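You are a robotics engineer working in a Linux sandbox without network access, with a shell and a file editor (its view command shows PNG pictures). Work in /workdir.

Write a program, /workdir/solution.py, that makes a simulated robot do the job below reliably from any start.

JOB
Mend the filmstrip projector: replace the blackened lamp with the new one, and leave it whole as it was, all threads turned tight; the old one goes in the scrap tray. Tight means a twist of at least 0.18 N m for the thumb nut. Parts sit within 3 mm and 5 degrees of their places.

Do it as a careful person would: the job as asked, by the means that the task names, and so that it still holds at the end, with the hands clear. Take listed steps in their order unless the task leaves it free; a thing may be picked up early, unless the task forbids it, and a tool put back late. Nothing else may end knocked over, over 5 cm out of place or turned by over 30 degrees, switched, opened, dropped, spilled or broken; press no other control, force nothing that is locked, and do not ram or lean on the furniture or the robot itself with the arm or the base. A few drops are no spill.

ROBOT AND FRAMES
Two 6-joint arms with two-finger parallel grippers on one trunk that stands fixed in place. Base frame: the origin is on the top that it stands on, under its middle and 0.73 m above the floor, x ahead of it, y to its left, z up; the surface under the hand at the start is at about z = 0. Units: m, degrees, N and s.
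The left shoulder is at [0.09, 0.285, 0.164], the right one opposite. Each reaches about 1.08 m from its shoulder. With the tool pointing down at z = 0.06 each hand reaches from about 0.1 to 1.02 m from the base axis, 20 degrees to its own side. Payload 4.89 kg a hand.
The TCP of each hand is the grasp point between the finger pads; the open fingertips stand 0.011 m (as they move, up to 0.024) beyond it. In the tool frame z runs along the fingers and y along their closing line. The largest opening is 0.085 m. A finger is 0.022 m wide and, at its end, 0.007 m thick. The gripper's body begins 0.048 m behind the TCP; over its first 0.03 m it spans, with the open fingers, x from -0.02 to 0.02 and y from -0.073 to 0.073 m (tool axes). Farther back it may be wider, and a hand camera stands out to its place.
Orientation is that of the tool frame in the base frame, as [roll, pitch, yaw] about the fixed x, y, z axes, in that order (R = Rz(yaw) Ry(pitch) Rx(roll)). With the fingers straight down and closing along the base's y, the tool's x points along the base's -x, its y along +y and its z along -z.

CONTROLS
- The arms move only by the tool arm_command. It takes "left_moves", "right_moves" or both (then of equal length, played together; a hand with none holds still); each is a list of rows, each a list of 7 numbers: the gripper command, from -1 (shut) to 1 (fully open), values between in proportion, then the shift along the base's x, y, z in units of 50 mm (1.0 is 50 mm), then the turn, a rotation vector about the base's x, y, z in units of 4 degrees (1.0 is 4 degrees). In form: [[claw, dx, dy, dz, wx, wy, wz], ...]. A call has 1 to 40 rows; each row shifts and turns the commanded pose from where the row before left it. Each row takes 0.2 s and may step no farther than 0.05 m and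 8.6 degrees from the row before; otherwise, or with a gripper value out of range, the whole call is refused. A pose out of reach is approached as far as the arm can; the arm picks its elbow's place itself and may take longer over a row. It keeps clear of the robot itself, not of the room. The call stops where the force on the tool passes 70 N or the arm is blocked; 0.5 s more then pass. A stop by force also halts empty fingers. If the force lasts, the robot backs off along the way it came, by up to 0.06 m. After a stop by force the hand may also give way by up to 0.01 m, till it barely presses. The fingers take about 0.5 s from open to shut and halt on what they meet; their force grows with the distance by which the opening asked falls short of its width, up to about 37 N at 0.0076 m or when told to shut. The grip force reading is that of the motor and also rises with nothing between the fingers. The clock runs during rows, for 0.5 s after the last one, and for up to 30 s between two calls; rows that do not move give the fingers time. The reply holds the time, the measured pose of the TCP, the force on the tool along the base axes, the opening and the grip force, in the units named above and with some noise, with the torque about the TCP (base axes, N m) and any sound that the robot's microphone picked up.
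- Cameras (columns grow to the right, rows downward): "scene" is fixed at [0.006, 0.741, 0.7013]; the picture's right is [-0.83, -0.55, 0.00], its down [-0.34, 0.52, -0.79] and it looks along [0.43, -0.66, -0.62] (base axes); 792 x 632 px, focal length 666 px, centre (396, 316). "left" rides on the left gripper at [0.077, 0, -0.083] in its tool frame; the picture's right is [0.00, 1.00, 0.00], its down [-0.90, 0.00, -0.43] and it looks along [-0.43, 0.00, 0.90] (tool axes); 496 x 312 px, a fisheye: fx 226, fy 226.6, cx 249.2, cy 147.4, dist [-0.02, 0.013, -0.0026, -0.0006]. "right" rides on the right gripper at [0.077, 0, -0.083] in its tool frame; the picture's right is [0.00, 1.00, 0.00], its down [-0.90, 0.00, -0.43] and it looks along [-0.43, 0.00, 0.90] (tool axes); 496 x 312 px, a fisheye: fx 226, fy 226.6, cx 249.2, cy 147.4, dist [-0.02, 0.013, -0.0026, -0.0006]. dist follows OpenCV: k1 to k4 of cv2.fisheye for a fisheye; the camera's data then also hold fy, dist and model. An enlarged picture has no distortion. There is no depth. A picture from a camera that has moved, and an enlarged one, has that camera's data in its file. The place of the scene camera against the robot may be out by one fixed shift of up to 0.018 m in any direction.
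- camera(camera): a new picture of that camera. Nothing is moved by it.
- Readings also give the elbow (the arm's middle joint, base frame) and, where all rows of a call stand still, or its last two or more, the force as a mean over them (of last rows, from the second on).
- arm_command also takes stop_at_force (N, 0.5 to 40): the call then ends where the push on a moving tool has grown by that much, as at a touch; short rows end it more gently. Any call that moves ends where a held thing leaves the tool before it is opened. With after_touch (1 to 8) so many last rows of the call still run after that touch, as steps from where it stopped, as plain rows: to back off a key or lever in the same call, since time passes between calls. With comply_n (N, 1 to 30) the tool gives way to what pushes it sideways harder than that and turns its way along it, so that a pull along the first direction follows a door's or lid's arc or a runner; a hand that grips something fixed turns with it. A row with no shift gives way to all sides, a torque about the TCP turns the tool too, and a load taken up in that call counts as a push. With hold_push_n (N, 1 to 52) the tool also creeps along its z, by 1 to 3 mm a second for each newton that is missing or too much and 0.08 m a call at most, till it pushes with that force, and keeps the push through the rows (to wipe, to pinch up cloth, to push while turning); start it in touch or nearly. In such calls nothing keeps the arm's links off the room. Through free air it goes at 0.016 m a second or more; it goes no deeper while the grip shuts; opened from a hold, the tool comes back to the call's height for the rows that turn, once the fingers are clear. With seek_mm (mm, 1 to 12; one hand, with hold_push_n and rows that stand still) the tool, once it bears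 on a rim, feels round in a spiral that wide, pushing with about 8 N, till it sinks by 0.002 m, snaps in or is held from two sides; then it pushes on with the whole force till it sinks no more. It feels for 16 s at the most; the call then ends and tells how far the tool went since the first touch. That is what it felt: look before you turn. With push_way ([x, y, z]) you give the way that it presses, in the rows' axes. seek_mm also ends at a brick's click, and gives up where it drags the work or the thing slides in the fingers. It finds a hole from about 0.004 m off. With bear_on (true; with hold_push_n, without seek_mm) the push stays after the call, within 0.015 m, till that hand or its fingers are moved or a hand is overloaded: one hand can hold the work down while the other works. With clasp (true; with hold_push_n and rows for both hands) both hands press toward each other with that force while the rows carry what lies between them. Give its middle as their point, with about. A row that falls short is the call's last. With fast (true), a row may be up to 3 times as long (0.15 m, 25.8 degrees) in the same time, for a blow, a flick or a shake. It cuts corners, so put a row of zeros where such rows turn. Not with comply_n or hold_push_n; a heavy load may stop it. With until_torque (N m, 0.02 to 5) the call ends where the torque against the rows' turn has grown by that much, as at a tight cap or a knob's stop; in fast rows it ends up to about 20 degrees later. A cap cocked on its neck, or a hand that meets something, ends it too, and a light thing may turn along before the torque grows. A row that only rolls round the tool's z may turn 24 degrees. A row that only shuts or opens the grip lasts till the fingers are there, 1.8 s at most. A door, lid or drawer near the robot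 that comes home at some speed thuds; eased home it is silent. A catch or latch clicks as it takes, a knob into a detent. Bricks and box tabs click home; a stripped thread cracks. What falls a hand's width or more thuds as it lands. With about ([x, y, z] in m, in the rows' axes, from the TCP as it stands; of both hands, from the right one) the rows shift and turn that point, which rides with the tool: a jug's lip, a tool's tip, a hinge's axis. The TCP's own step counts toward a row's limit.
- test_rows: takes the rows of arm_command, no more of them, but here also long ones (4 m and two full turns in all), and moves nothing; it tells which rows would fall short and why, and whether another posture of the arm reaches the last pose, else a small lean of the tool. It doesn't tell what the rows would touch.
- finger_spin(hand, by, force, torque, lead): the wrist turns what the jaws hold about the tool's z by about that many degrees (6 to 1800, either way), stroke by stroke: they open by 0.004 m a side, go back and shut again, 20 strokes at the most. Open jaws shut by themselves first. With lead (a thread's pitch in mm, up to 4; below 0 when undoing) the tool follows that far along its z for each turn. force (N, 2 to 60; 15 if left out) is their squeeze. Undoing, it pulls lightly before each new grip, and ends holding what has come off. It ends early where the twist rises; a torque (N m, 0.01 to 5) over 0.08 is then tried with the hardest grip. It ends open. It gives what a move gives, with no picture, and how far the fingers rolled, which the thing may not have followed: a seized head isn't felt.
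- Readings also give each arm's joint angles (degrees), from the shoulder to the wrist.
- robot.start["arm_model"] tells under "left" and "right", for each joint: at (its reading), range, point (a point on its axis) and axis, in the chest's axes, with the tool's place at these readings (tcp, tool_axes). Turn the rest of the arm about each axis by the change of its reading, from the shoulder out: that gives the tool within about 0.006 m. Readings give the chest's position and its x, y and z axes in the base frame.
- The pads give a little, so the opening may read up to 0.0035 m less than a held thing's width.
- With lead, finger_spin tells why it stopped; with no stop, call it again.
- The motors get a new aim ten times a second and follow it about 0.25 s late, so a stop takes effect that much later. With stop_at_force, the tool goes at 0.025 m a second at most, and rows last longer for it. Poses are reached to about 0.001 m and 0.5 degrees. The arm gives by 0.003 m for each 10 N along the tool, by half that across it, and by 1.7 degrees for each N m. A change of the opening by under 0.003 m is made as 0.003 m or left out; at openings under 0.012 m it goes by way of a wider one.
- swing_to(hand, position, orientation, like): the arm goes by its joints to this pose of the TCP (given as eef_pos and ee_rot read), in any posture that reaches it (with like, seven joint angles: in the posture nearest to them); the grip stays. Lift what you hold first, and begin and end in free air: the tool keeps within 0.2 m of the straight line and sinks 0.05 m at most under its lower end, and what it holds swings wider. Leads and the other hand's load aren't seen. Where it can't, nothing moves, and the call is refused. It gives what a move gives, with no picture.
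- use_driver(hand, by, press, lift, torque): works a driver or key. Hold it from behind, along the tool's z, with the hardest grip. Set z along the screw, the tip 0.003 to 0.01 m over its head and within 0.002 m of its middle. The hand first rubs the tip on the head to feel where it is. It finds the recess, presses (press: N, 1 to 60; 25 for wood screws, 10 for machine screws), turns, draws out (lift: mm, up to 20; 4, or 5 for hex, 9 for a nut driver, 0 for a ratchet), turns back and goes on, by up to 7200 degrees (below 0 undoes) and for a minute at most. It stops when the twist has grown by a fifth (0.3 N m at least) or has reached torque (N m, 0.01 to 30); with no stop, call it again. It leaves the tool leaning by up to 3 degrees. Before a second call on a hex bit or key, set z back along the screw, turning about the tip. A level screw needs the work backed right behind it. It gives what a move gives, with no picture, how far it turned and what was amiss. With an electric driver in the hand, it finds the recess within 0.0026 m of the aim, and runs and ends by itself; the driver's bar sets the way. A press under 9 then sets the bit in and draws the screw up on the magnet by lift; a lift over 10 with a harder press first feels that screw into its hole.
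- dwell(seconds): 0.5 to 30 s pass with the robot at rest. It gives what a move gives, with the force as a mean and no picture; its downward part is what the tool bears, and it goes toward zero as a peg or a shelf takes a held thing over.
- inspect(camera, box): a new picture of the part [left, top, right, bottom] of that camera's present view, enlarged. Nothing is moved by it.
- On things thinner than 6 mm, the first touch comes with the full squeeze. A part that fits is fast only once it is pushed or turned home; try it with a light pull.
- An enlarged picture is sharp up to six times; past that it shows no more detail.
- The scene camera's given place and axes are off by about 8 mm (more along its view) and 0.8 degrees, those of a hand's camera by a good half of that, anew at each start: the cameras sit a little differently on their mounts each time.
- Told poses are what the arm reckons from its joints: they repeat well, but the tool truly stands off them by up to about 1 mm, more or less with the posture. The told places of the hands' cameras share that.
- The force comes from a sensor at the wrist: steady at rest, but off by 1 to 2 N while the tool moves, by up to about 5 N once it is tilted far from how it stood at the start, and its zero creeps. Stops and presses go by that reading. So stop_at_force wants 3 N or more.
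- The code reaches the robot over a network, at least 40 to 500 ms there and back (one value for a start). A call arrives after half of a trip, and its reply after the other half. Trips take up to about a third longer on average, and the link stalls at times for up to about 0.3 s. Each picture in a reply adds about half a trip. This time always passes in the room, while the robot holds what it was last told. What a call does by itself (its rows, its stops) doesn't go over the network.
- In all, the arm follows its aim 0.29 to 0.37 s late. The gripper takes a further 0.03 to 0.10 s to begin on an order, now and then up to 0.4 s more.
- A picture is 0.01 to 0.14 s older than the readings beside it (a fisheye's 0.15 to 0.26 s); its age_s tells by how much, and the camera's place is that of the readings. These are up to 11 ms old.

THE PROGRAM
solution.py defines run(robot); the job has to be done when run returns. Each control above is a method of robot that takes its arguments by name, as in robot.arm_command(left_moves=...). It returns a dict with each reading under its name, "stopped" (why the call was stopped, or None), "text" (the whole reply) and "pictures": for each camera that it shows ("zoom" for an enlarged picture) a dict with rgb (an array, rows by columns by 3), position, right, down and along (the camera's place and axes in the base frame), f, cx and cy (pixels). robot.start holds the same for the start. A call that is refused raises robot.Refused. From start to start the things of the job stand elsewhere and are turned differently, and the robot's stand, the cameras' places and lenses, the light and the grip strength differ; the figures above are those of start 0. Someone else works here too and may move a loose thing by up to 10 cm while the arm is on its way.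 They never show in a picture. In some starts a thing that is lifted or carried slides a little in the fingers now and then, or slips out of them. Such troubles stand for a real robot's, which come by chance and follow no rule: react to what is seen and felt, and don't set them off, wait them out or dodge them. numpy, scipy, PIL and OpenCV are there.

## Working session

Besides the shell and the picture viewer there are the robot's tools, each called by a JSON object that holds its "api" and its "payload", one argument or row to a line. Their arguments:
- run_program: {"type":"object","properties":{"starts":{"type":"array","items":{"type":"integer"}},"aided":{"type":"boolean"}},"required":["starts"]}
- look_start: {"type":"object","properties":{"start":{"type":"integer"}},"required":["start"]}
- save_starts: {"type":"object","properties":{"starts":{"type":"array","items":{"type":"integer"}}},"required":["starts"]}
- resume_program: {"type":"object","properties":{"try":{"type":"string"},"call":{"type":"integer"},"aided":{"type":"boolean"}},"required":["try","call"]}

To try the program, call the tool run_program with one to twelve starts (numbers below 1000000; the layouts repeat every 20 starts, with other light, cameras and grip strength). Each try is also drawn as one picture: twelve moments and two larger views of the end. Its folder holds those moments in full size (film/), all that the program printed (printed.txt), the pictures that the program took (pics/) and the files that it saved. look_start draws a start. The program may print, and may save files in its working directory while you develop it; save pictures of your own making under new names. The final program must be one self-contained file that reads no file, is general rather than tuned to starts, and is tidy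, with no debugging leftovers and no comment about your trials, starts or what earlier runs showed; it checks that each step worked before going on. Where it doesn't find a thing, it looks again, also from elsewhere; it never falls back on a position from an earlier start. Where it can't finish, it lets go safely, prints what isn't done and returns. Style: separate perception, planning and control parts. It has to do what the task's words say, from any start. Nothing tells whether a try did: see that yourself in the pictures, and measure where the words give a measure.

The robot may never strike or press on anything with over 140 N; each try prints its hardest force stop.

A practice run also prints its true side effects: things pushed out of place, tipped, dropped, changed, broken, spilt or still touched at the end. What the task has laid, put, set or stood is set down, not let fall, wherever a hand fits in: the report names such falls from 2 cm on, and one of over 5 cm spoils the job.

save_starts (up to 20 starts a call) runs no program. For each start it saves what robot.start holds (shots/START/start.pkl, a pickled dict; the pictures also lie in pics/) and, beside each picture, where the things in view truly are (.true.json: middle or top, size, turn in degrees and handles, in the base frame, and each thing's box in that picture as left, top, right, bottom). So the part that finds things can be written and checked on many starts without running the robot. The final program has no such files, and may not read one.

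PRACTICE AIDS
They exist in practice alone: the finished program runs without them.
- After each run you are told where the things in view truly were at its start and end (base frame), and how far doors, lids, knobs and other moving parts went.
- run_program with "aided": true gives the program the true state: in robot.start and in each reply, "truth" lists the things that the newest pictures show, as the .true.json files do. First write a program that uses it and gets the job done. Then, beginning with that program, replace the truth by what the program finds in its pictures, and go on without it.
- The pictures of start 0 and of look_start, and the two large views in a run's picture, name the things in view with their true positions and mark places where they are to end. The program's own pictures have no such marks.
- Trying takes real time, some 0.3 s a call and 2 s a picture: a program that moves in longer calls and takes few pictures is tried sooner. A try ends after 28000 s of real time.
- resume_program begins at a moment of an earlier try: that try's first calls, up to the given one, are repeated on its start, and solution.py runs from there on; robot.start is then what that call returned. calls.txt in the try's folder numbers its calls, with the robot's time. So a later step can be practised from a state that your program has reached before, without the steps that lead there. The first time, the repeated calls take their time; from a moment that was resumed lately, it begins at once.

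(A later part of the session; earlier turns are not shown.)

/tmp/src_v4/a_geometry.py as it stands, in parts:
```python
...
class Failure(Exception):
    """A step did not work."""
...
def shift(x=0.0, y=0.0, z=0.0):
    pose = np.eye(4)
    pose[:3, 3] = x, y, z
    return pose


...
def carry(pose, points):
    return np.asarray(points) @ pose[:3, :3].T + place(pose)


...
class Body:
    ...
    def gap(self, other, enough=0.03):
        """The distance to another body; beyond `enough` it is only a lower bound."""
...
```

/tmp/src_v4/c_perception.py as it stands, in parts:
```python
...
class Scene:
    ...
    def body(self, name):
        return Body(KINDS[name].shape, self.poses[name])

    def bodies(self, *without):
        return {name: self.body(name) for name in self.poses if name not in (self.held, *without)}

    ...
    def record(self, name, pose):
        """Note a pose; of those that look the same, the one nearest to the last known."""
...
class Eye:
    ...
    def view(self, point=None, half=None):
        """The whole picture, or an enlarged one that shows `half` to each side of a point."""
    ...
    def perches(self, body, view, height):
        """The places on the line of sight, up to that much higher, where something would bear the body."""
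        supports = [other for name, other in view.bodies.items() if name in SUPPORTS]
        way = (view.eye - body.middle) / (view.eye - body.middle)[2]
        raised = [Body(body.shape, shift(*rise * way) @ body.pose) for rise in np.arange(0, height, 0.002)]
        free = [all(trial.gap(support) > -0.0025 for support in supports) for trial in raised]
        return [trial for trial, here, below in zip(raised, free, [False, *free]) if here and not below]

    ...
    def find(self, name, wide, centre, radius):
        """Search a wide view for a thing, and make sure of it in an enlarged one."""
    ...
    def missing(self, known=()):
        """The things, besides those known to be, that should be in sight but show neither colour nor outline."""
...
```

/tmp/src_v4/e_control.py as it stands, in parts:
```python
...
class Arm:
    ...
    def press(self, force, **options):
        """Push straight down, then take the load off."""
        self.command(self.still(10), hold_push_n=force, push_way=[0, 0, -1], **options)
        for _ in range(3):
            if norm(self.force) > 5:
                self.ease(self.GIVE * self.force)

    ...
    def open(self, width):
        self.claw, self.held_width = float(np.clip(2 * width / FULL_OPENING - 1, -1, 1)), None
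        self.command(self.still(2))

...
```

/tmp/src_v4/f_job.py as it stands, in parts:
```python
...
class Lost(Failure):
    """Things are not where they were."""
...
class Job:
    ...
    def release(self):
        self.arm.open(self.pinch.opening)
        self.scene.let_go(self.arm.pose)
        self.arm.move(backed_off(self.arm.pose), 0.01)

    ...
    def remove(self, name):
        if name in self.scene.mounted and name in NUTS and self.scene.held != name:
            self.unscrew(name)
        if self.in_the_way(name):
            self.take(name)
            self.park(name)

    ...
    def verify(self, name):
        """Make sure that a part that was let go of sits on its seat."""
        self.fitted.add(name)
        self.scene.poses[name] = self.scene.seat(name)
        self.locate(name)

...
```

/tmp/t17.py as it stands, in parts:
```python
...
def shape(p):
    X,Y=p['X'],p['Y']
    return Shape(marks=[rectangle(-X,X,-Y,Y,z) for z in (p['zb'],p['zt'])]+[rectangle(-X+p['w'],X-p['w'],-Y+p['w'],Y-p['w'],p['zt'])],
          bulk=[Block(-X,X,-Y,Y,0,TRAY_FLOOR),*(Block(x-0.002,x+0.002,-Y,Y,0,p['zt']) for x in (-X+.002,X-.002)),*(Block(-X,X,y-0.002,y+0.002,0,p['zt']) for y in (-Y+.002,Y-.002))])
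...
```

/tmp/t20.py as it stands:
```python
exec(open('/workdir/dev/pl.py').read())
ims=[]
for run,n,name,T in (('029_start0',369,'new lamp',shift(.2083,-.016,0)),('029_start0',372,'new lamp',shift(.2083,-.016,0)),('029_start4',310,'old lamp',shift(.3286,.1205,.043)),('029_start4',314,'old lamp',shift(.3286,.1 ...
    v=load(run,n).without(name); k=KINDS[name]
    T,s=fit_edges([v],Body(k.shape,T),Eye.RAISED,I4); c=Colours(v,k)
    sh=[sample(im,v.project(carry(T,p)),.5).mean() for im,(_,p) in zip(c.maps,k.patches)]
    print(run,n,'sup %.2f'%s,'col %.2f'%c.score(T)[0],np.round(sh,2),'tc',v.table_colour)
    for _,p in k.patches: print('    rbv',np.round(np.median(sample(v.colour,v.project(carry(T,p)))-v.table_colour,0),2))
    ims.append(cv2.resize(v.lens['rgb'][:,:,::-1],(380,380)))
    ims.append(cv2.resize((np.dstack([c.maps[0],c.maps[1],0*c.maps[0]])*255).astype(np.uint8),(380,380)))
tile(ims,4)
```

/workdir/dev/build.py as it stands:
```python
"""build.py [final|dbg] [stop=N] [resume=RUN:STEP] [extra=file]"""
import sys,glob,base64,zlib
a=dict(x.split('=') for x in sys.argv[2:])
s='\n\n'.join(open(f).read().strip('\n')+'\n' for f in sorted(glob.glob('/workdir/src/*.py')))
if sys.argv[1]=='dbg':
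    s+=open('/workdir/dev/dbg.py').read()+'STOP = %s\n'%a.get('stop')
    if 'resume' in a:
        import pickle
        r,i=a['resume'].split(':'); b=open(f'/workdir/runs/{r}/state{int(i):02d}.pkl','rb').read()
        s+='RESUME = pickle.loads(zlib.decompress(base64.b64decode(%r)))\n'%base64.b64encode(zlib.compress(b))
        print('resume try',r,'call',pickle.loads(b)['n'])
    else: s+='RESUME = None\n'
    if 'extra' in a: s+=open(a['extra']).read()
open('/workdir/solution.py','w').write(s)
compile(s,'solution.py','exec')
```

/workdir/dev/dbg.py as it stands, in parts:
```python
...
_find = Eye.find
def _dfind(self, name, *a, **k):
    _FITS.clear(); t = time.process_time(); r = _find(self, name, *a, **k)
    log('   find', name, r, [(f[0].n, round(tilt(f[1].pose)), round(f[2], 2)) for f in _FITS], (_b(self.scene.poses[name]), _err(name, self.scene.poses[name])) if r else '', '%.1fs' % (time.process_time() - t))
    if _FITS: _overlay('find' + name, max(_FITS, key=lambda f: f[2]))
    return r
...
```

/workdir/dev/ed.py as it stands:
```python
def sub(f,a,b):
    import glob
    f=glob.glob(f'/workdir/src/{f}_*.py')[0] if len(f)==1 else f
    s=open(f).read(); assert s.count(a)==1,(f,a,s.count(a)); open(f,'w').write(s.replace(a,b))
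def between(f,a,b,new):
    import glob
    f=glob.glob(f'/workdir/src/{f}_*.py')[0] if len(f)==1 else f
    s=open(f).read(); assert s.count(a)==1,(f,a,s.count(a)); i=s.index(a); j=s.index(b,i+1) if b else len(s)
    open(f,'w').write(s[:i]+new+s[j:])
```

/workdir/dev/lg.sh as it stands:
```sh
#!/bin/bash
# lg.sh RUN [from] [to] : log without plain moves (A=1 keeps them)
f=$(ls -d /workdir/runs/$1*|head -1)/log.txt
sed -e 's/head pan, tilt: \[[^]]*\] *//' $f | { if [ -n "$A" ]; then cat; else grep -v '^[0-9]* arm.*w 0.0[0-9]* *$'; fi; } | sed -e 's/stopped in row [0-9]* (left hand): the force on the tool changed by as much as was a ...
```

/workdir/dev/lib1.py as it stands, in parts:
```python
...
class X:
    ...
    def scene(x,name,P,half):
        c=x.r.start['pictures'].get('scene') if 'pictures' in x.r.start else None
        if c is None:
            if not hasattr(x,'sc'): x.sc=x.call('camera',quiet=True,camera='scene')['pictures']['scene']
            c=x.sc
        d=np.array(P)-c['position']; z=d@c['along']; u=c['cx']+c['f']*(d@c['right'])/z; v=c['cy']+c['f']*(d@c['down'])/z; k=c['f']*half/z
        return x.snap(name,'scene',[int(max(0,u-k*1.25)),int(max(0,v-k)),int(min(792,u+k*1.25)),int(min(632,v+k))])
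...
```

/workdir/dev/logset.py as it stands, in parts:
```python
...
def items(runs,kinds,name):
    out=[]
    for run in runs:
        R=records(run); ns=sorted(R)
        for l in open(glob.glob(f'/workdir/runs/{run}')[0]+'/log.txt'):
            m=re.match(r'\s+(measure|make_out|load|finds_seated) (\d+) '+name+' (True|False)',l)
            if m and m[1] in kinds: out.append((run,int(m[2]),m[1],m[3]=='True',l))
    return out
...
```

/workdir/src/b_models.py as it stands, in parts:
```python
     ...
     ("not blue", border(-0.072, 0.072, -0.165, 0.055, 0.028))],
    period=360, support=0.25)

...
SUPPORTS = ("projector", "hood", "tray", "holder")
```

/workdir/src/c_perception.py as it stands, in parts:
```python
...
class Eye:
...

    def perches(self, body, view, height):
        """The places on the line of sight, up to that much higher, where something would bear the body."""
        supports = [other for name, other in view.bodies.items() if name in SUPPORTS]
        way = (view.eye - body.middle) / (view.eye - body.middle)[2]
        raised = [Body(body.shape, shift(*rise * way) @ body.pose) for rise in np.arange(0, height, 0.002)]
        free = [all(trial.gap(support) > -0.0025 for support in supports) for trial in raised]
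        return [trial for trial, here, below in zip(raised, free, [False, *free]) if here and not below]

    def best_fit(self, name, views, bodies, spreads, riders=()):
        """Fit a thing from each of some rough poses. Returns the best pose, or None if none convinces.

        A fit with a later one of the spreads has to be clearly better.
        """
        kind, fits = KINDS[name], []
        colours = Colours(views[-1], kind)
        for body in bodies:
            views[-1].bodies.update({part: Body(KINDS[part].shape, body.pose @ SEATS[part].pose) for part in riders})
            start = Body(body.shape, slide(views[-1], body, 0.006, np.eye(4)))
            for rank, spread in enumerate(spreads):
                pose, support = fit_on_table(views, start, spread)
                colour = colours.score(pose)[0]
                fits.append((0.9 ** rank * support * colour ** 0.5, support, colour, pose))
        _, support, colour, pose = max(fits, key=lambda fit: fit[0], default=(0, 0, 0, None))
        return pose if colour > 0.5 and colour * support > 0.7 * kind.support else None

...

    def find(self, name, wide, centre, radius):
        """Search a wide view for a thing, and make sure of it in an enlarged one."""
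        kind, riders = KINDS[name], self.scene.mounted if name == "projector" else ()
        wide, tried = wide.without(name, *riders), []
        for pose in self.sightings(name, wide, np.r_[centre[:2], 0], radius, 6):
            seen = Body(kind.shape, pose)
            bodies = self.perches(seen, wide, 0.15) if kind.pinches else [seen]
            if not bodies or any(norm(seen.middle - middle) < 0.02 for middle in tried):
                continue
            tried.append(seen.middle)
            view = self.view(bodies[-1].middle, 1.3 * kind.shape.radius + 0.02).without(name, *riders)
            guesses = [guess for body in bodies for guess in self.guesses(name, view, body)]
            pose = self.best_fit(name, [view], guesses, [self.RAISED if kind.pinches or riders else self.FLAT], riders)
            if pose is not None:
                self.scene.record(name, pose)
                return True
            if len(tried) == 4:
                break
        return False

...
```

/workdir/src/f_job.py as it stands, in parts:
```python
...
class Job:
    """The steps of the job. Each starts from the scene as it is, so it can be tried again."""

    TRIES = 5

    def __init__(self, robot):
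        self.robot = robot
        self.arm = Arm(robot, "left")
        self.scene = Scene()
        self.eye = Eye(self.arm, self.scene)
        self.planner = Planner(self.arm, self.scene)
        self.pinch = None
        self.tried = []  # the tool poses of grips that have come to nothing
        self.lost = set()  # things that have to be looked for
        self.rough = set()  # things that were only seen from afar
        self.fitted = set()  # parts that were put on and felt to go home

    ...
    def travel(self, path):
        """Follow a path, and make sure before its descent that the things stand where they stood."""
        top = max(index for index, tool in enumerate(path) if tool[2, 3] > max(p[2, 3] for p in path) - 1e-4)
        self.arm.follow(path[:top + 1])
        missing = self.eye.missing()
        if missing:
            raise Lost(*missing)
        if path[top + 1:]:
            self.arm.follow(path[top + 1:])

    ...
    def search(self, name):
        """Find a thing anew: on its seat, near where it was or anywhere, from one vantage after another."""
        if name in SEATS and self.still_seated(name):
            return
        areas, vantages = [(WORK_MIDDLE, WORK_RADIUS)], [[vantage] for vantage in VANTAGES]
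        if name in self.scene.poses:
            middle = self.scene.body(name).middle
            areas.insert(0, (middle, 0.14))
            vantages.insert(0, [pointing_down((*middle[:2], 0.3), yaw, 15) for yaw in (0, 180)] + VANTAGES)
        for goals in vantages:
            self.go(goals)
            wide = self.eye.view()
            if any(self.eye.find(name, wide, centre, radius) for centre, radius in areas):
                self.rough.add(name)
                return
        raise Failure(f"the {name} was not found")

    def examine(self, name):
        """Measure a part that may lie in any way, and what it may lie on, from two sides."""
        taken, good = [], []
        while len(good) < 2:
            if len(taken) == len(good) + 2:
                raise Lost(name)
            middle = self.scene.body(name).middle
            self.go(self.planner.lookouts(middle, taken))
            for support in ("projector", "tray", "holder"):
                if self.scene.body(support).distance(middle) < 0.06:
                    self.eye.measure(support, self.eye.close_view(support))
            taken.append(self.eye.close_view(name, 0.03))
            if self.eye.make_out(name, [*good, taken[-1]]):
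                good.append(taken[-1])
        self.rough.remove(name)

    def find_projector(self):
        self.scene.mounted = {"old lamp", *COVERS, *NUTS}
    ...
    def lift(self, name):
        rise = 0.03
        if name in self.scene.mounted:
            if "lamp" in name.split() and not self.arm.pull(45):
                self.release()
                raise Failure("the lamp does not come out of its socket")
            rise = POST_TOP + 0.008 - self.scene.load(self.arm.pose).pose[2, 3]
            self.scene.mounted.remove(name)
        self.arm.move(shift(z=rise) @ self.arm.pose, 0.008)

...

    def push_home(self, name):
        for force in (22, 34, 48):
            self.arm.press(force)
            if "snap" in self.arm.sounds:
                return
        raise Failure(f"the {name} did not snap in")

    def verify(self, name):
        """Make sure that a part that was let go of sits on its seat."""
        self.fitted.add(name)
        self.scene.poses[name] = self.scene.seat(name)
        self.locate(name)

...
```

```bash
cd /workdir && A=1 W=190 dev/lg.sh 028_start6 | sed -n '/== 11/,/== 12/p' | tail -22;  A=1 W=190 dev/lg.sh 028_start6 | grep -n 'heard' | cut -c1-200
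```

```text
   load 326 new lamp True sup 0.63 moved [-0.4 -0.   0.2] [ 0.1  0.2 -0. ] ERR [-0.1 -0.3 -0.3] -106.0 tilt 0 0.1s
328 arm 774.4 l [0.3283,0.1557,0.2263] [179.7,0.0,-179.8] F [-0.2,-1.1,0.3] w 0.0239 
   measure 330 projector True sup 0.65 (328.9 120.4 0.0) yaw 0.4 tilt 0.2 moved [-0.3  0.3 -0. ] ERR [-0.7  0.2 -0.2] -90.0 tilt 0 0.4s
   load 331 new lamp True sup 0.60 moved [ 0.2 -0.  -0.2] [-0.  -0.2 -0. ] ERR [ 0.2 -0.7  0.1] -106.0 tilt 0 0.1s
332 arm 776.8 l [0.3297,0.1198,0.2272] [-179.9,-0.1,-179.8] F [0.0,-0.3,0.2] w 0.0239 
333 arm 778.3 l [0.3289,0.1199,0.2188] [179.6,0.1,-179.3] F [-0.1,-0.7,0.8] w 0.0239 
   measure 334 projector True sup 0.66 (328.9 120.4 0.1) yaw 0.4 tilt 0.2 moved [-0.  -0.   0.1] ERR [-0.8  0.2 -0.1] -90.0 tilt 0 0.4s
   load 335 new lamp True sup 0.59 moved [ 0.  0. -0.] [-0.  0. -0.] ERR [-0.4 -0.5  0.6] -105.0 tilt 0 0.1s
336 arm 785.1 l [0.3291,0.1197,0.1133] [180.0,-0.1,-179.7] F [0.2,-0.9,0.1] w 0.0239 f5.0
337 arm 786.4 l [0.3286,0.1206,0.1115] [180.0,0.0,-179.7] F [0.1,-1.5,0.3] w 0.0239 
338 arm 788.2 l [0.3292,0.1202,0.0996] [180.0,0.0,-179.7] F [-0.2,-1.4,0.7] w 0.0239 f5.0 TOUCH
339 arm 789.2 l [0.3292,0.1202,0.0996] [180.0,0.0,-179.7] F [-0.1,-1.2,1.2] w 0.0239 f5.0 TOUCH
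340 arm 791.9 l [0.3296,0.1199,0.0994] [179.9,0.0,-179.7] F [-2.6,1.5,21.7] w 0.0239 {'hold_push_n': 22,'push_way': [0,0,-1]}
341 arm 793.1 l [0.3291,0.1201,0.0995] [-180.0,0.1,-179.7] F [0.8,-1.1,6.4] w 0.0239 
342 arm 794.4 l [0.3289,0.1203,0.0996] [-180.0,0.2,-179.6] F [2.7,-1.7,1.4] w 0.0239 
343 arm 797.1 l [0.3293,0.1199,0.0982] [180.0,0.1,-179.7] F [-4.8,2.8,33.9] w 0.0239 {'hold_push_n': 34,'push_way': [0,0,-1]} heard: snap
344 arm 798.5 l [0.3292,0.12,0.0983] [-179.9,0.2,-179.7] F [5.2,-2.1,6.3] w 0.0239 
345 arm 799.8 l [0.3292,0.12,0.0983] [-179.9,0.2,-179.7] F [3.4,-2.7,1.3] w 0.0239 
346 arm 801.5 l [0.3292,0.12,0.0982] [-179.9,0.2,-179.7] F [-0.4,-0.8,0.5] w 0.0388 
347 arm 803.8 l [0.3283,0.1204,0.1536] [179.9,-0.3,-179.7] F [-0.4,-1.0,0.0] w 0.0388 
   measure 348 new lamp True sup 0.67 (329.2 120.3 42.2) yaw 3.7 tilt 0.2 moved [0.3 0.  0.1] ERR [0.2 0.2 0.2] -105.0 tilt 0 0.1s
== 12 fit the chimney after call 348 cpu 23
224:275 arm 703.9 l [0.33,0.12,0.1039] [-180.0,-0.3,-179.6] F [0.0,-0.4,-0.1] w 0.0247  heard: pop
232:283 arm 714.1 l [0.3295,0.12,0.0987] [179.9,-0.3,-179.6] F [-2.8,1.1,6.2] w 0.0247  heard: snap
248:302 arm 739.1 l [0.3299,0.12,0.1035] [179.7,0.0,-179.7] F [-0.2,-0.8,-0.5] w 0.0247  heard: pop
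284:343 arm 797.1 l [0.3293,0.1199,0.0982] [180.0,0.1,-179.7] F [-4.8,2.8,33.9] w 0.0239 {'hold_push_n': 34,'push_way': [0,0,-1]} heard: snap
```

```bash
cd /workdir && cat > /tmp/e1.py <<'EOF'
exec(open('dev/ed.py').read())
between('c','    def perches(self','    def best_fit','''    def perches(self, body, view, height):
        """The places on the line of sight, up to that much higher, where something would bear the body."""
        def free(pose):
            return all(Body(body.shape, pose).gap(other) > -0.0025
                       for name, other in view.bodies.items() if name in SUPPORTS)

        way = (view.eye - body.middle) / (view.eye - body.middle)[2]
        poses = [shift(*rise * way) @ body.pose for rise in np.arange(0, height, 0.002)]
        clear = [free(pose) for pose in poses]
        return [Body(body.shape, pose) for index, pose in enumerate(poses)
                if clear[index] and (index == 0 or not clear[index - 1] and not free(shift(z=-0.005) @ pose))]

''')
sub('c','''    def find(self, name, wide, centre, radius):
        """Search a wide view for a thing, and make sure of it in an enlarged one."""''','''    def find(self, name, wide, centre, radius, not_at=()):
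        """Search a wide view for a thing, and make sure of it in an enlarged one."""''')
sub('c','''            if pose is not None:
                self.scene.record(name, pose)
                return True
            if len(tried) == 4:''','''            if pose is not None and all(norm(carry(pose, kind.shape.middle) - spot) > 0.015 for spot in not_at):
                self.scene.record(name, pose)
                return True
            if len(tried) == 4:''')
sub('b','period=360, support=0.25)','period=360, support=0.33)')
sub('f','TRIES = 5','TRIES = 8')
sub('f','missing = self.eye.missing()','missing = self.eye.missing(self.lost)')
sub('f','''        self.fitted = set()  # parts''','''        self.mistaken = []  # places where a thing seemed to be from afar, but was not from near by
        self.fitted = set()  # parts''')
sub('f','''            if any(self.eye.find(name, wide, centre, radius) for centre, radius in areas):
                self.rough.add(name)
                return
''','''            if any(self.eye.find(name, wide, centre, radius, self.mistaken) for centre, radius in areas):
                self.rough.add(name)
                return
        self.mistaken.clear()
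''')
sub('f','''            if len(taken) == len(good) + 2:
                raise Lost(name)
            middle = self.scene.body(name).middle
''','''            middle = self.scene.body(name).middle
            if len(taken) == len(good) + 2:
                self.mistaken.append(middle)
                raise Lost(name)
''')
sub('f','''        self.rough.remove(name)
''','''        self.rough.remove(name)
        self.mistaken.clear()
''')
between('f','    def push_home','    def verify','''    def snapped(self):
        """Whether the lamp was heard to snap in, and not to pop out since."""
        return self.arm.sounds.rfind("snap") > self.arm.sounds.rfind("pop")

    def push_home(self, name):
        for force in (22, 34, 48):
            self.arm.press(force)
            if self.snapped():
                return
        raise Failure(f"the {name} did not snap in")

''')
sub('f','''        self.release()
        self.verify(name)
''','''        self.release()
        if name == "new lamp" and not self.snapped():
            raise Failure(f"the {name} came loose again")
        self.verify(name)
''')
EOF
python /tmp/e1.py; sed -i 's/def _dfind(self, name, \*a, \*\*k):/def _dfind(self, name, *a, **k):/' dev/dbg.py; python dev/build.py dbg; python /tmp/t20.py 2>&1 | tail -12
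```

```text
029_start0 369 sup 0.67 col 0.95 [0.93 0.  ] tc [-0.0523 -0.1574  4.8889]
    rbv [ 0.08  0.08 -0.  ]
    rbv [ 0.08  0.04 -0.29]
029_start0 372 sup 0.68 col 0.94 [0.91 0.  ] tc [-0.0523 -0.1574  4.8889]
    rbv [ 0.08  0.09 -0.07]
    rbv [ 0.07  0.03 -0.55]
029_start4 310 sup 0.66 col 0.70 [0.87 0.12] tc [ 0.0586 -0.2477  4.633 ]
    rbv [ 0.19  0.02 -0.81]
    rbv [ 0.17  0.   -0.86]
029_start4 314 sup 0.69 col 0.73 [0.89 0.12] tc [ 0.0586 -0.2477  4.633 ]
    rbv [ 0.16  0.05 -1.26]
    rbv [ 0.14  0.03 -1.64]
```

{"api": "run_program", "payload": {
  "starts": [100,101,102,103,104,105,106,107,108,109,110,111],
  "aided": false
}}

```text
start 100: the program ran to its end; ended at 1557 s after 631 calls; force stops 0; side effects: none; picture: runs/030_start100/film.png
truly, at the start (base frame, m): filmstrip projector middle [0.33, 0.065, 0.075], turned -90.0 degrees; lamp hood middle [0.33, 0.12, 0.082], turned -90.0 degrees; new lamp middle [0.183, -0.203, 0.013], turned 166.0 degrees; thumb nut middle [0.288, 0.12, 0.141], turned -90.0 degrees; thumb nut middle [0.372, 0.12, 0.141], turned -90.0 degrees; scrap tray top [0.42, -0.152, 0.004], turned -117.0 degrees; projector leaflet middle [0.556, 0.167, 0.133], turned -94.0 degrees; scrap tray middle [0.42, -0.152, 0.011], turned -117.0 degrees; lamp holder middle [0.268, -0.16, 0.011], turned -83.0 degrees; checked cloth middle [0.329, 0.577, 0.022], its own corners [[0.297, 0.488, 0.001], [0.413, 0.552, 0.001], [0.427, 0.58, 0.001], [0.192, 0.629, 0.001]], 28% lying open
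truly, at the end (base frame, m): filmstrip projector middle [0.329, 0.065, 0.075], turned -89.0 degrees; lamp hood middle [0.328, 0.12, 0.082], turned -89.0 degrees; thumb nut middle [0.286, 0.12, 0.141], turned -64.0 degrees; thumb nut middle [0.37, 0.121, 0.141], turned -116.0 degrees; blackened lamp middle [0.42, -0.153, 0.035], turned -90.0 degrees; scrap tray top [0.42, -0.152, 0.004], turned -117.0 degrees; projector leaflet middle [0.556, 0.167, 0.133], turned -94.0 degrees; scrap tray middle [0.42, -0.152, 0.011], turned -117.0 degrees; lamp holder middle [0.268, -0.16, 0.011], turned -83.0 degrees
Trying to fit the chimney: the part slipped out of the fingers.
Trying to fit the chimney: the clamp bar could not be seen in place.
The lamp is replaced and the projector is whole again.

start 101: the program ran to its end; ended at 1318 s after 465 calls; force stops 0; side effects: none; picture: runs/030_start101/film.png
truly, at the start (base frame, m): filmstrip projector middle [0.33, 0.065, 0.075], turned -90.0 degrees; lamp hood middle [0.33, 0.12, 0.082], turned -90.0 degrees; new lamp middle [0.325, -0.218, 0.023], turned 70.0 degrees; thumb nut middle [0.288, 0.12, 0.141], turned -90.0 degrees; thumb nut middle [0.372, 0.12, 0.141], turned -90.0 degrees; scrap tray top [0.458, -0.215, 0.004], turned -72.0 degrees; projector leaflet middle [0.567, 0.131, 0.133], turned -86.0 degrees; scrap tray middle [0.458, -0.215, 0.011], turned -72.0 degrees; lamp holder middle [0.304, -0.192, 0.011], turned -110.0 degrees
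truly, at the end (base frame, m): filmstrip projector middle [0.329, 0.065, 0.075], turned -89.0 degrees; lamp hood middle [0.328, 0.12, 0.082], turned -89.0 degrees; thumb nut middle [0.286, 0.12, 0.141], turned -70.0 degrees; thumb nut middle [0.37, 0.121, 0.141], turned -122.0 degrees; blackened lamp middle [0.458, -0.215, 0.035], turned -90.0 degrees; scrap tray top [0.458, -0.215, 0.004], turned -72.0 degrees; projector leaflet middle [0.567, 0.131, 0.133], turned -86.0 degrees; lamp holder middle [0.304, -0.192, 0.011], turned -110.0 degrees; scrap tray middle [0.458, -0.215, 0.011], turned -72.0 degrees
Trying to fit the hood: the hood could not be seen in place.
The lamp is replaced and the projector is whole again.

start 102: the program ran to its end; ended at 1422 s after 491 calls; force stops 0; side effects: none; picture: runs/030_start102/film.png
truly, at the start (base frame, m): filmstrip projector middle [0.33, 0.065, 0.075], turned -90.0 degrees; lamp hood middle [0.33, 0.12, 0.082], turned -90.0 degrees; new lamp middle [0.292, -0.143, 0.023], turned 153.0 degrees; thumb nut middle [0.288, 0.12, 0.141], turned -90.0 degrees; thumb nut middle [0.372, 0.12, 0.141], turned -90.0 degrees; scrap tray top [0.44, -0.173, 0.004], turned -61.0 degrees; projector leaflet middle [0.576, 0.149, 0.133], turned -98.0 degrees; scrap tray middle [0.44, -0.173, 0.011], turned -61.0 degrees; lamp holder middle [0.294, -0.185, 0.011], turned -113.0 degrees
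truly, at the end (base frame, m): filmstrip projector middle [0.329, 0.065, 0.075], turned -90.0 degrees; lamp hood middle [0.328, 0.12, 0.082], turned -90.0 degrees; thumb nut middle [0.286, 0.12, 0.141], turned 105.0 degrees; thumb nut middle [0.37, 0.121, 0.141], turned -120.0 degrees; blackened lamp middle [0.441, -0.174, 0.035], turned -90.0 degrees; scrap tray top [0.44, -0.173, 0.004], turned -61.0 degrees; projector leaflet middle [0.576, 0.149, 0.133], turned -98.0 degrees; scrap tray middle [0.44, -0.173, 0.011], turned -61.0 degrees; lamp holder middle [0.294, -0.185, 0.011], turned -113.0 degrees
Trying to fit the chimney: the chimney could not be seen in place.
The lamp is replaced and the projector is whole again.

start 103: the program ran to its end; ended at 1357 s after 529 calls; force stops 0; side effects: none; picture: runs/030_start103/film.png
truly, at the start (base frame, m): filmstrip projector middle [0.33, 0.065, 0.075], turned -90.0 degrees; lamp hood middle [0.33, 0.12, 0.082], turned -90.0 degrees; new lamp middle [0.25, -0.127, 0.013], turned -33.0 degrees; thumb nut middle [0.288, 0.12, 0.141], turned -90.0 degrees; thumb nut middle [0.372, 0.12, 0.141], turned -90.0 degrees; scrap tray top [0.435, -0.162, 0.004], turned -91.0 degrees; projector leaflet middle [0.568, 0.138, 0.133], turned -82.0 degrees; scrap tray middle [0.435, -0.162, 0.011], turned -91.0 degrees; lamp holder middle [0.296, -0.216, 0.011], turned -87.0 degrees
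truly, at the end (base frame, m): filmstrip projector middle [0.329, 0.066, 0.075], turned -90.0 degrees; lamp hood middle [0.329, 0.121, 0.082], turned -90.0 degrees; thumb nut middle [0.287, 0.12, 0.141], turned -69.0 degrees; thumb nut middle [0.371, 0.121, 0.141], turned 61.0 degrees; blackened lamp middle [0.436, -0.162, 0.035], turned -90.0 degrees; scrap tray top [0.435, -0.162, 0.004], turned -91.0 degrees; projector leaflet middle [0.568, 0.138, 0.133], turned -82.0 degrees; scrap tray middle [0.435, -0.162, 0.011], turned -91.0 degrees; lamp holder middle [0.296, -0.216, 0.011], turned -87.0 degrees
Trying to screw the second nut tight: the part slipped out of the fingers.
The lamp is replaced and the projector is whole again.

start 104: the program ran to its end; ended at 1361 s after 513 calls; force stops 0; side effects: none; picture: runs/030_start104/film.png
truly, at the start (base frame, m): filmstrip projector middle [0.33, 0.065, 0.075], turned -90.0 degrees; lamp hood middle [0.33, 0.12, 0.082], turned -90.0 degrees; new lamp middle [0.236, -0.184, 0.015], turned -132.0 degrees; thumb nut middle [0.288, 0.12, 0.141], turned -90.0 degrees; thumb nut middle [0.372, 0.12, 0.141], turned -90.0 degrees; scrap tray top [0.418, -0.198, 0.004], turned -89.0 degrees; projector leaflet middle [0.598, 0.039, 0.133], turned -91.0 degrees; scrap tray middle [0.418, -0.198, 0.011], turned -89.0 degrees; lamp holder middle [0.302, -0.198, 0.011], turned -69.0 degrees; yellow shirt middle [0.317, -0.379, 0.024], its own corners (two of the hem, then the upper outer ends) [[0.221, -0.366, 0.005], [0.403, -0.291, 0.003], [0.36, -0.354, 0.008], [0.323, -0.434, 0.003]], the middle of its top edge [0.293, -0.313, 0.001], 20% lying open
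truly, at the end (base frame, m): filmstrip projector middle [0.329, 0.066, 0.075], turned -89.0 degrees; lamp hood middle [0.328, 0.121, 0.082], turned -89.0 degrees; thumb nut middle [0.286, 0.12, 0.141], turned -84.0 degrees; thumb nut middle [0.37, 0.121, 0.141], turned -111.0 degrees; blackened lamp middle [0.418, -0.199, 0.035], turned -90.0 degrees; scrap tray top [0.418, -0.198, 0.004], turned -89.0 degrees; projector leaflet middle [0.598, 0.039, 0.133], turned -91.0 degrees; scrap tray middle [0.418, -0.198, 0.011], turned -89.0 degrees; lamp holder middle [0.302, -0.198, 0.011], turned -69.0 degrees
Trying to fit the chimney: the chimney could not be seen in place.
The lamp is replaced and the projector is whole again.

start 105: the program ran to its end; ended at 1338 s after 470 calls; force stops 0; side effects: none; picture: runs/030_start105/film.png
truly, at the start (base frame, m): filmstrip projector middle [0.33, 0.065, 0.075], turned -90.0 degrees; lamp hood middle [0.33, 0.12, 0.082], turned -90.0 degrees; new lamp middle [0.252, -0.188, 0.023], turned 113.0 degrees; thumb nut middle [0.288, 0.12, 0.141], turned -90.0 degrees; thumb nut middle [0.372, 0.12, 0.141], turned -90.0 degrees; scrap tray top [0.391, -0.207, 0.004], turned -101.0 degrees; scrap tray middle [0.391, -0.207, 0.011], turned -101.0 degrees; projector leaflet middle [0.559, 0.129, 0.133], turned -97.0 degrees; lamp holder middle [0.27, -0.161, 0.011], turned -93.0 degrees; yellow shirt middle [0.317, -0.379, 0.024], its own corners (two of the hem, then the upper outer ends) [[0.221, -0.366, 0.005], [0.403, -0.291, 0.003], [0.36, -0.355, 0.008], [0.323, -0.434, 0.003]], the middle of its top edge [0.293, -0.313, 0.001], 20% lying open
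truly, at the end (base frame, m): filmstrip projector middle [0.329, 0.065, 0.075], turned -90.0 degrees; lamp hood middle [0.328, 0.121, 0.082], turned -89.0 degrees; thumb nut middle [0.287, 0.12, 0.141], turned -76.0 degrees; thumb nut middle [0.371, 0.121, 0.141], turned -124.0 degrees; blackened lamp middle [0.392, -0.207, 0.035], turned -90.0 degrees; scrap tray top [0.391, -0.207, 0.004], turned -101.0 degrees; projector leaflet middle [0.559, 0.129, 0.133], turned -97.0 degrees; lamp holder middle [0.27, -0.161, 0.011], turned -93.0 degrees; scrap tray middle [0.391, -0.207, 0.011], turned -101.0 degrees
The lamp is replaced and the projector is whole again.

start 106: the program ran to its end; ended at 1384 s after 531 calls; force stops 0; side effects: none; picture: runs/030_start106/film.png
truly, at the start (base frame, m): filmstrip projector middle [0.33, 0.065, 0.075], turned -90.0 degrees; lamp hood middle [0.33, 0.12, 0.082], turned -90.0 degrees; new lamp middle [0.225, -0.22, 0.015], turned -124.0 degrees; thumb nut middle [0.288, 0.12, 0.141], turned -90.0 degrees; thumb nut middle [0.372, 0.12, 0.141], turned -90.0 degrees; scrap tray top [0.439, -0.163, 0.004], turned -77.0 degrees; projector leaflet middle [0.561, 0.155, 0.133], turned -85.0 degrees; scrap tray middle [0.439, -0.163, 0.011], turned -77.0 degrees; lamp holder middle [0.286, -0.206, 0.011], turned -101.0 degrees; checked cloth middle [0.329, 0.577, 0.022], its own corners [[0.297, 0.488, 0.001], [0.413, 0.552, 0.001], [0.427, 0.58, 0.001], [0.192, 0.629, 0.001]], 28% lying open; yellow shirt middle [0.317, -0.379, 0.024], its own corners (two of the hem, then the upper outer ends) [[0.221, -0.366, 0.005], [0.403, -0.291, 0.003], [0.36, -0.354, 0.008], [0.323, -0.434, 0.003]],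 the middle of its top edge [0.293, -0.313, 0.001], 20% lying open
truly, at the end (base frame, m): filmstrip projector middle [0.329, 0.066, 0.075], turned -90.0 degrees; lamp hood middle [0.328, 0.121, 0.082], turned -90.0 degrees; thumb nut middle [0.287, 0.12, 0.141], turned -127.0 degrees; thumb nut middle [0.371, 0.121, 0.141], turned -120.0 degrees; blackened lamp middle [0.439, -0.163, 0.035], turned -92.0 degrees; scrap tray top [0.439, -0.163, 0.004], turned -77.0 degrees; projector leaflet middle [0.561, 0.155, 0.133], turned -85.0 degrees; scrap tray middle [0.439, -0.163, 0.011], turned -77.0 degrees; lamp holder middle [0.286, -0.206, 0.011], turned -101.0 degrees
Trying to screw the first nut tight: the first nut could not be seen in place.
The lamp is replaced and the projector is whole again.

start 107: the program ran to its end; ended at 1364 s after 480 calls; force stops 0; side effects: none; picture: runs/030_start107/film.png
truly, at the start (base frame, m): filmstrip projector middle [0.33, 0.065, 0.075], turned -90.0 degrees; lamp hood middle [0.33, 0.12, 0.082], turned -90.0 degrees; new lamp middle [0.369, -0.212, 0.012], turned 145.0 degrees; thumb nut middle [0.288, 0.12, 0.141], turned -90.0 degrees; thumb nut middle [0.372, 0.12, 0.141], turned -90.0 degrees; scrap tray top [0.438, -0.202, 0.004], turned -115.0 degrees; projector leaflet middle [0.555, 0.16, 0.133], turned -91.0 degrees; scrap tray middle [0.438, -0.202, 0.011], turned -115.0 degrees; checked cloth middle [0.33, 0.577, 0.022], its own corners [[0.297, 0.488, 0.001], [0.413, 0.552, 0.001], [0.428, 0.579, 0.001], [0.192, 0.629, 0.001]], 28% lying open
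truly, at the end (base frame, m): filmstrip projector middle [0.329, 0.065, 0.075], turned -90.0 degrees; lamp hood middle [0.328, 0.12, 0.082], turned -89.0 degrees; thumb nut middle [0.287, 0.12, 0.141], turned -69.0 degrees; thumb nut middle [0.371, 0.121, 0.141], turned 68.0 degrees; blackened lamp middle [0.438, -0.202, 0.035], turned -90.0 degrees; scrap tray top [0.438, -0.202, 0.004], turned -115.0 degrees; projector leaflet middle [0.555, 0.16, 0.133], turned -91.0 degrees; scrap tray middle [0.438, -0.202, 0.011], turned -115.0 degrees; lamp holder middle [0.277, -0.194, 0.011], turned -110.0 degrees
The lamp is replaced and the projector is whole again.

start 108: the program ran to its end; ended at 1524 s after 539 calls; force stops 0; side effects: none; picture: runs/030_start108/film.png
truly, at the start (base frame, m): filmstrip projector middle [0.33, 0.065, 0.075], turned -90.0 degrees; lamp hood middle [0.33, 0.12, 0.082], turned -90.0 degrees; new lamp middle [0.317, -0.152, 0.022], turned -144.0 degrees; thumb nut middle [0.288, 0.12, 0.141], turned -90.0 degrees; thumb nut middle [0.372, 0.12, 0.141], turned -90.0 degrees; scrap tray top [0.431, -0.226, 0.004], turned -90.0 degrees; projector leaflet middle [0.563, 0.108, 0.133], turned -91.0 degrees; scrap tray middle [0.431, -0.226, 0.011], turned -90.0 degrees; lamp holder middle [0.281, -0.184, 0.011], turned -91.0 degrees; yellow shirt middle [0.317, -0.379, 0.024], its own corners (two of the hem, then the upper outer ends) [[0.221, -0.366, 0.005], [0.403, -0.291, 0.003], [0.36, -0.354, 0.008], [0.323, -0.434, 0.003]], the middle of its top edge [0.293, -0.313, 0.001], 20% lying open
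truly, at the end (base frame, m): filmstrip projector middle [0.329, 0.065, 0.075], turned -90.0 degrees; lamp hood middle [0.328, 0.12, 0.082], turned -89.0 degrees; thumb nut middle [0.286, 0.12, 0.141], turned -83.0 degrees; thumb nut middle [0.37, 0.121, 0.141], turned -119.0 degrees; blackened lamp middle [0.431, -0.225, 0.035], turned -90.0 degrees; scrap tray top [0.431, -0.226, 0.004], turned -90.0 degrees; projector leaflet middle [0.563, 0.108, 0.133], turned -91.0 degrees; lamp holder middle [0.281, -0.184, 0.011], turned -91.0 degrees; scrap tray middle [0.431, -0.226, 0.011], turned -90.0 degrees
Trying to fit the clamp bar: the clamp bar could not be seen in place.
Trying to fit the hood: the part slipped out of the fingers.
Trying to fit the hood: the part slipped out of the fingers.
The lamp is replaced and the projector is whole again.

start 109: the program ran to its end; ended at 1340 s after 465 calls; force stops 0; side effects: none; picture: runs/030_start109/film.png
truly, at the start (base frame, m): filmstrip projector middle [0.33, 0.065, 0.075], turned -90.0 degrees; lamp hood middle [0.33, 0.12, 0.082], turned -90.0 degrees; new lamp middle [0.321, -0.161, 0.023], turned -37.0 degrees; thumb nut middle [0.288, 0.12, 0.141], turned -90.0 degrees; thumb nut middle [0.372, 0.12, 0.141], turned -90.0 degrees; scrap tray top [0.453, -0.178, 0.004], turned -69.0 degrees; projector leaflet middle [0.556, 0.127, 0.133], turned -93.0 degrees; scrap tray middle [0.453, -0.178, 0.011], turned -69.0 degrees; lamp holder middle [0.292, -0.186, 0.011], turned -77.0 degrees
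truly, at the end (base frame, m): filmstrip projector middle [0.328, 0.065, 0.075], turned -89.0 degrees; lamp hood middle [0.328, 0.121, 0.082], turned -89.0 degrees; thumb nut middle [0.286, 0.12, 0.141], turned 103.0 degrees; thumb nut middle [0.37, 0.121, 0.141], turned 58.0 degrees; blackened lamp middle [0.453, -0.178, 0.035], turned -90.0 degrees; scrap tray top [0.453, -0.178, 0.004], turned -69.0 degrees; projector leaflet middle [0.556, 0.127, 0.133], turned -93.0 degrees; scrap tray middle [0.453, -0.178, 0.011], turned -69.0 degrees; lamp holder middle [0.292, -0.186, 0.011], turned -77.0 degrees
The lamp is replaced and the projector is whole again.

start 110: the program ran to its end; ended at 1608 s after 476 calls; force stops 0; side effects: none; picture: runs/030_start110/film.png
truly, at the start (base frame, m): filmstrip projector middle [0.33, 0.065, 0.075], turned -90.0 degrees; lamp hood middle [0.33, 0.12, 0.082], turned -90.0 degrees; new lamp middle [0.282, -0.24, 0.012], turned -92.0 degrees; thumb nut middle [0.288, 0.12, 0.141], turned -90.0 degrees; thumb nut middle [0.372, 0.12, 0.141], turned -90.0 degrees; scrap tray top [0.409, -0.19, 0.004], turned -97.0 degrees; projector leaflet middle [0.56, 0.15, 0.133], turned -103.0 degrees; scrap tray middle [0.409, -0.19, 0.011], turned -97.0 degrees; lamp holder middle [0.266, -0.171, 0.011], turned -63.0 degrees; yellow shirt middle [0.317, -0.379, 0.024], its own corners (two of the hem, then the upper outer ends) [[0.221, -0.366, 0.005], [0.403, -0.291, 0.003], [0.36, -0.354, 0.008], [0.323, -0.434, 0.003]], the middle of its top edge [0.293, -0.313, 0.001], 20% lying open
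truly, at the end (base frame, m): filmstrip projector middle [0.329, 0.065, 0.075], turned -90.0 degrees; lamp hood middle [0.328, 0.121, 0.082], turned -90.0 degrees; thumb nut middle [0.287, 0.12, 0.141], turned 133.0 degrees; thumb nut middle [0.371, 0.121, 0.141], turned -113.0 degrees; blackened lamp middle [0.41, -0.19, 0.035], turned -90.0 degrees; scrap tray top [0.409, -0.19, 0.004], turned -97.0 degrees; projector leaflet middle [0.56, 0.15, 0.133], turned -103.0 degrees; scrap tray middle [0.409, -0.19, 0.011], turned -97.0 degrees; lamp holder middle [0.266, -0.171, 0.011], turned -63.0 degrees
Trying to take the first nut off: the part slipped out of the fingers.
The lamp is replaced and the projector is whole again.

start 111: the program ran to its end; ended at 1322 s after 470 calls; force stops 0; side effects: none; picture: runs/030_start111/film.png
truly, at the start (base frame, m): filmstrip projector middle [0.33, 0.065, 0.075], turned -90.0 degrees; lamp hood middle [0.33, 0.12, 0.082], turned -90.0 degrees; new lamp middle [0.329, -0.188, 0.022], turned 171.0 degrees; thumb nut middle [0.288, 0.12, 0.141], turned -90.0 degrees; thumb nut middle [0.372, 0.12, 0.141], turned -90.0 degrees; scrap tray top [0.423, -0.194, 0.004], turned -75.0 degrees; projector leaflet middle [0.581, 0.118, 0.133], turned -95.0 degrees; scrap tray middle [0.423, -0.194, 0.011], turned -75.0 degrees
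truly, at the end (base frame, m): filmstrip projector middle [0.329, 0.065, 0.075], turned -90.0 degrees; lamp hood middle [0.328, 0.12, 0.082], turned -90.0 degrees; thumb nut middle [0.287, 0.12, 0.141], turned -74.0 degrees; thumb nut middle [0.371, 0.12, 0.141], turned -113.0 degrees; blackened lamp middle [0.424, -0.194, 0.035], turned -90.0 degrees; scrap tray top [0.423, -0.194, 0.004], turned -75.0 degrees; projector leaflet middle [0.581, 0.118, 0.133], turned -95.0 degrees; scrap tray middle [0.423, -0.194, 0.011], turned -75.0 degrees; lamp holder middle [0.29, -0.193, 0.011], turned -108.0 degrees
The lamp is replaced and the projector is whole again.
```

```bash
cd /workdir; cp -r src /tmp/src_v5; W=170 dev/lg.sh 030_start100 | sed -n '/== 12/,/== 14/p' | grep -v 'test\|TOUCH\| f[0-9]' | cut -c1-170 | head -70
```

```text
== 12 fit the chimney after call 333 cpu 27
   slow grip 1.5s
   measure 339 chimney True sup 0.82 (296.9 215.7 0.3) yaw -1.2 tilt 0.1 moved [-0.2 -0.1  0.1]  0.1s
   load 344 chimney True sup 0.79 moved [-0.2 -0.1 -0.4] [ 0.3  0.2 -0. ]  0.1s
346 arm 844.4 l [0.3166,0.1768,0.1928] [179.5,0.2,-179.4] F [-1.1,0.6,-1.0] w 0.0  stopped in row 8 (left hand): the held thing left the tool; 
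!! FAIL Dropped the part slipped out of the fingers ['install','offer','travel','_dfollow','follow','command']
   find chimney False [(355,90,0.06),(355,180,0.21),(355,90,0.09),(355,0,0.18),(355,90,0.08),(355,180,0.19),(355,0,0.18),(356,90,0.1),(356,90,0.08),(356,0,0.19),(356,90,0
   find chimney False [(359,90,0.04),(359,180,0.16),(359,90,0.07),(359,0,0.2),(359,180,0.19),(359,90,0.07),(359,180,0.19),(359,0,0.2),(360,90,0.09),(360,90,0.09),(360,0,0
   find chimney False [(366,90,0.09),(366,0,0.15),(366,90,0.1),(366,180,0.11),(366,0,0.12),(367,90,0.09),(367,180,0.12),(367,0,0.11),(368,90,0.06),(368,180,0.13),(368,0,0
   find chimney False [(370,90,0.02),(370,0,0.14),(370,180,0.1),(371,90,0.18),(371,180,0.11),(371,0,0.13),(372,90,0.09),(372,0,0.15),(372,90,0.1),(372,180,0.1),(372,0,0.1
   find chimney False [(377,90,0.2),(377,0,0.09),(377,180,0.11),(379,90,0.11),(379,180,0.12),(379,0,0.17),(380,90,0.07),(380,180,0.12)]  1.0s
   find chimney False [(381,90,0.2),(381,0,0.16),(381,180,0.17),(382,90,0.18),(382,180,0.1),(382,0,0.19),(383,180,0.11),(383,90,0.1),(383,0,0.17)]  1.7s
   find chimney True [(388,90,0.1),(388,0,0.14),(388,90,0.1),(388,180,0.13),(388,0,0.12),(388,90,0.09),(388,180,0.16),(388,0,0.16),(389,90,0.11),(389,90,0.11),(389,0,0.12
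   make_out 394 chimney True [(90,0.78),(90,0.78),(90,0.78),(90,0.78),(180,0.08),(180,0.08),(0,0.05),(0,0.05)] ('(285.0 248.3 22.6) yaw 86.1 tilt 90.0','') 0.3s
   make_out 397 chimney True [(90,0.78),(90,0.79),(90,0.78),(90,0.78),(180,0.06),(177,0.06),(0,0.08),(2,0.07)] ('(285.2 248.3 22.3) yaw 86.2 tilt 89.8','') 0.5s
   measure 403 chimney True sup 0.76 (285.2 248.1 22.5) yaw 86.2 tilt 89.8 moved [-0.1 -0.2  0.2]  0.3s
   load 408 chimney True sup 0.76 moved [0.2 0.3 0.3] [-0.   0.1  0.5]  0.1s
   load 413 chimney True sup 0.78 moved [-0.  -0.   0.1] [-0. -0. -0.]  0.1s
   find chimney True [(421,90,0.75),(421,180,0.08),(421,0,0.1)] ('(273.8 261.5 22.6) yaw -138.9 tilt 90.0','') 0.4s
   make_out 424 chimney True [(90,0.85),(90,0.85),(90,0.85),(90,0.85),(180,0.1),(178,0.11),(0,0.14),(3,0.16)] ('(273.6 261.0 22.7) yaw -138.9 tilt 90.1','') 0.3s
   make_out 427 chimney True [(90,0.84),(90,0.83),(90,0.83),(90,0.83),(180,0.09),(177,0.14),(177,0.12),(0,0.06),(0,0.06)] ('(273.7 260.9 22.5) yaw -138.9 tilt 90.1','') 0
   measure 432 clamp bar False sup 0.02 (358.8 296.6 0.1) yaw 46.1 tilt 0.1 moved [-1.5  0.4 -0. ]  0.0s
!! FAIL Lost the clamp bar could not be seen in place ['install','take_upright','take','reach_for','travel']
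   measure 437 first nut True sup 0.79 (214.7 56.2 0.1) yaw 29.1 tilt 0.3 moved [-0.5  0.8  0. ]  0.0s
   find clamp bar True [(441,0,0.7),(441,0,0.58),(441,107,0.5),(441,180,0.66),(441,180,0.37)] ('(358.0 232.8 -0.0) yaw 45.6 tilt 0.0','') 0.4s
   measure 447 chimney True sup 0.83 (273.6 260.8 22.8) yaw -139.1 tilt 90.1 moved [-0.1 -0.2  0.2]  0.3s
   load 452 chimney True sup 0.69 moved [-0.4  0.3  0.6] [-0.1  0.6 -0.5]  0.1s
   load 457 chimney True sup 0.75 moved [ 0.2 -0.1  0.4] [0.  0.8 0.1]  0.1s
   measure 462 chimney True sup 0.79 (200.4 -56.8 -0.0) yaw -43.5 tilt 0.1 moved [-0.  -0.3 -0. ]  0.1s
   measure 467 chimney True sup 0.77 (200.4 -56.9 0.1) yaw -45.0 tilt 0.1 moved [ 0.1 -0.1  0.1]  0.1s
   load 472 chimney True sup 0.73 moved [-0.3 -0.  -0.3] [ 0.2 -0.1  0. ]  0.1s
   measure 476 first nut True sup 0.78 (215.7 55.2 0.1) yaw 31.7 tilt 0.3 moved [ 0.9 -1.   0. ]  0.0s
   measure 477 projector True sup 0.68 (328.8 120.1 -0.1) yaw 0.8 tilt 0.1 moved [-0.1 -0.3 -0.1]  0.4s
   load 478 chimney True sup 0.74 moved [ 0.  0. -0.] [ 0. -0.  0.]  0.1s
   measure 481 projector True sup 0.69 (328.5 120.1 -0.1) yaw 0.8 tilt 0.1 moved [-0.4 -0.1  0. ]  0.4s
   load 482 chimney True sup 0.72 moved [-0. -0.  0.] [ 0. -0.  0.]  0.1s
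   measure 489 chimney True sup 0.77 (328.3 120.3 35.9) yaw 2.8 tilt 0.1 moved [-0.1  0.2  0. ]  0.1s
== 13 fit the clamp bar after call 489 cpu 53
   make_out 492 clamp bar True [(0,0.7),(3,0.8),(3,0.63),(0,0.7),(3,0.8),(3,0.63),(107,0.51),(107,0.45),(114,0.38),(180,0.74),(180,0.38),(172,0.71),(172,0.41)] ('(357.4 2
   make_out 495 clamp bar True [(0,0.68),(2,0.69),(0,0.69),(1,0.69),(107,0.2),(99,0.3),(99,0.25),(180,0.29),(165,0.37)] ('(357.4 232.5 0.7) yaw 45.7 tilt 0.0','') 0.5s
   measure 501 clamp bar True sup 0.73 (357.0 232.9 0.7) yaw 45.3 tilt 0.0 moved [-0.4  0.4 -0. ]  0.1s
   load 506 clamp bar True sup 0.66 moved [-0.4 -0.1 -0.5] [ 0.   0.5 -0.1]  0.1s
   measure 510 projector True sup 0.60 (328.9 120.3 -0.0) yaw 0.7 tilt 0.1 moved [0.4 0.2 0. ]  0.3s
   load 511 clamp bar True sup 0.70 moved [-0.3  0.1  1.1] [ 0.  -1.2 -0.1]  0.1s
   measure 514 projector True sup 0.67 (328.6 120.2 -0.1) yaw 0.8 tilt 0.1 moved [-0.3 -0.1 -0.1]  0.4s
   load 515 clamp bar True sup 0.69 moved [ 0.1  0.1 -0.1] [-0.   0.  -0.1]  0.1s
   measure 522 clamp bar True sup 0.73 (328.2 120.2 111.4) yaw 0.6 tilt 0.1 moved [-0.3 -0.2  0.1]  0.1s
== 14 fit the hood after call 522 cpu 56
```

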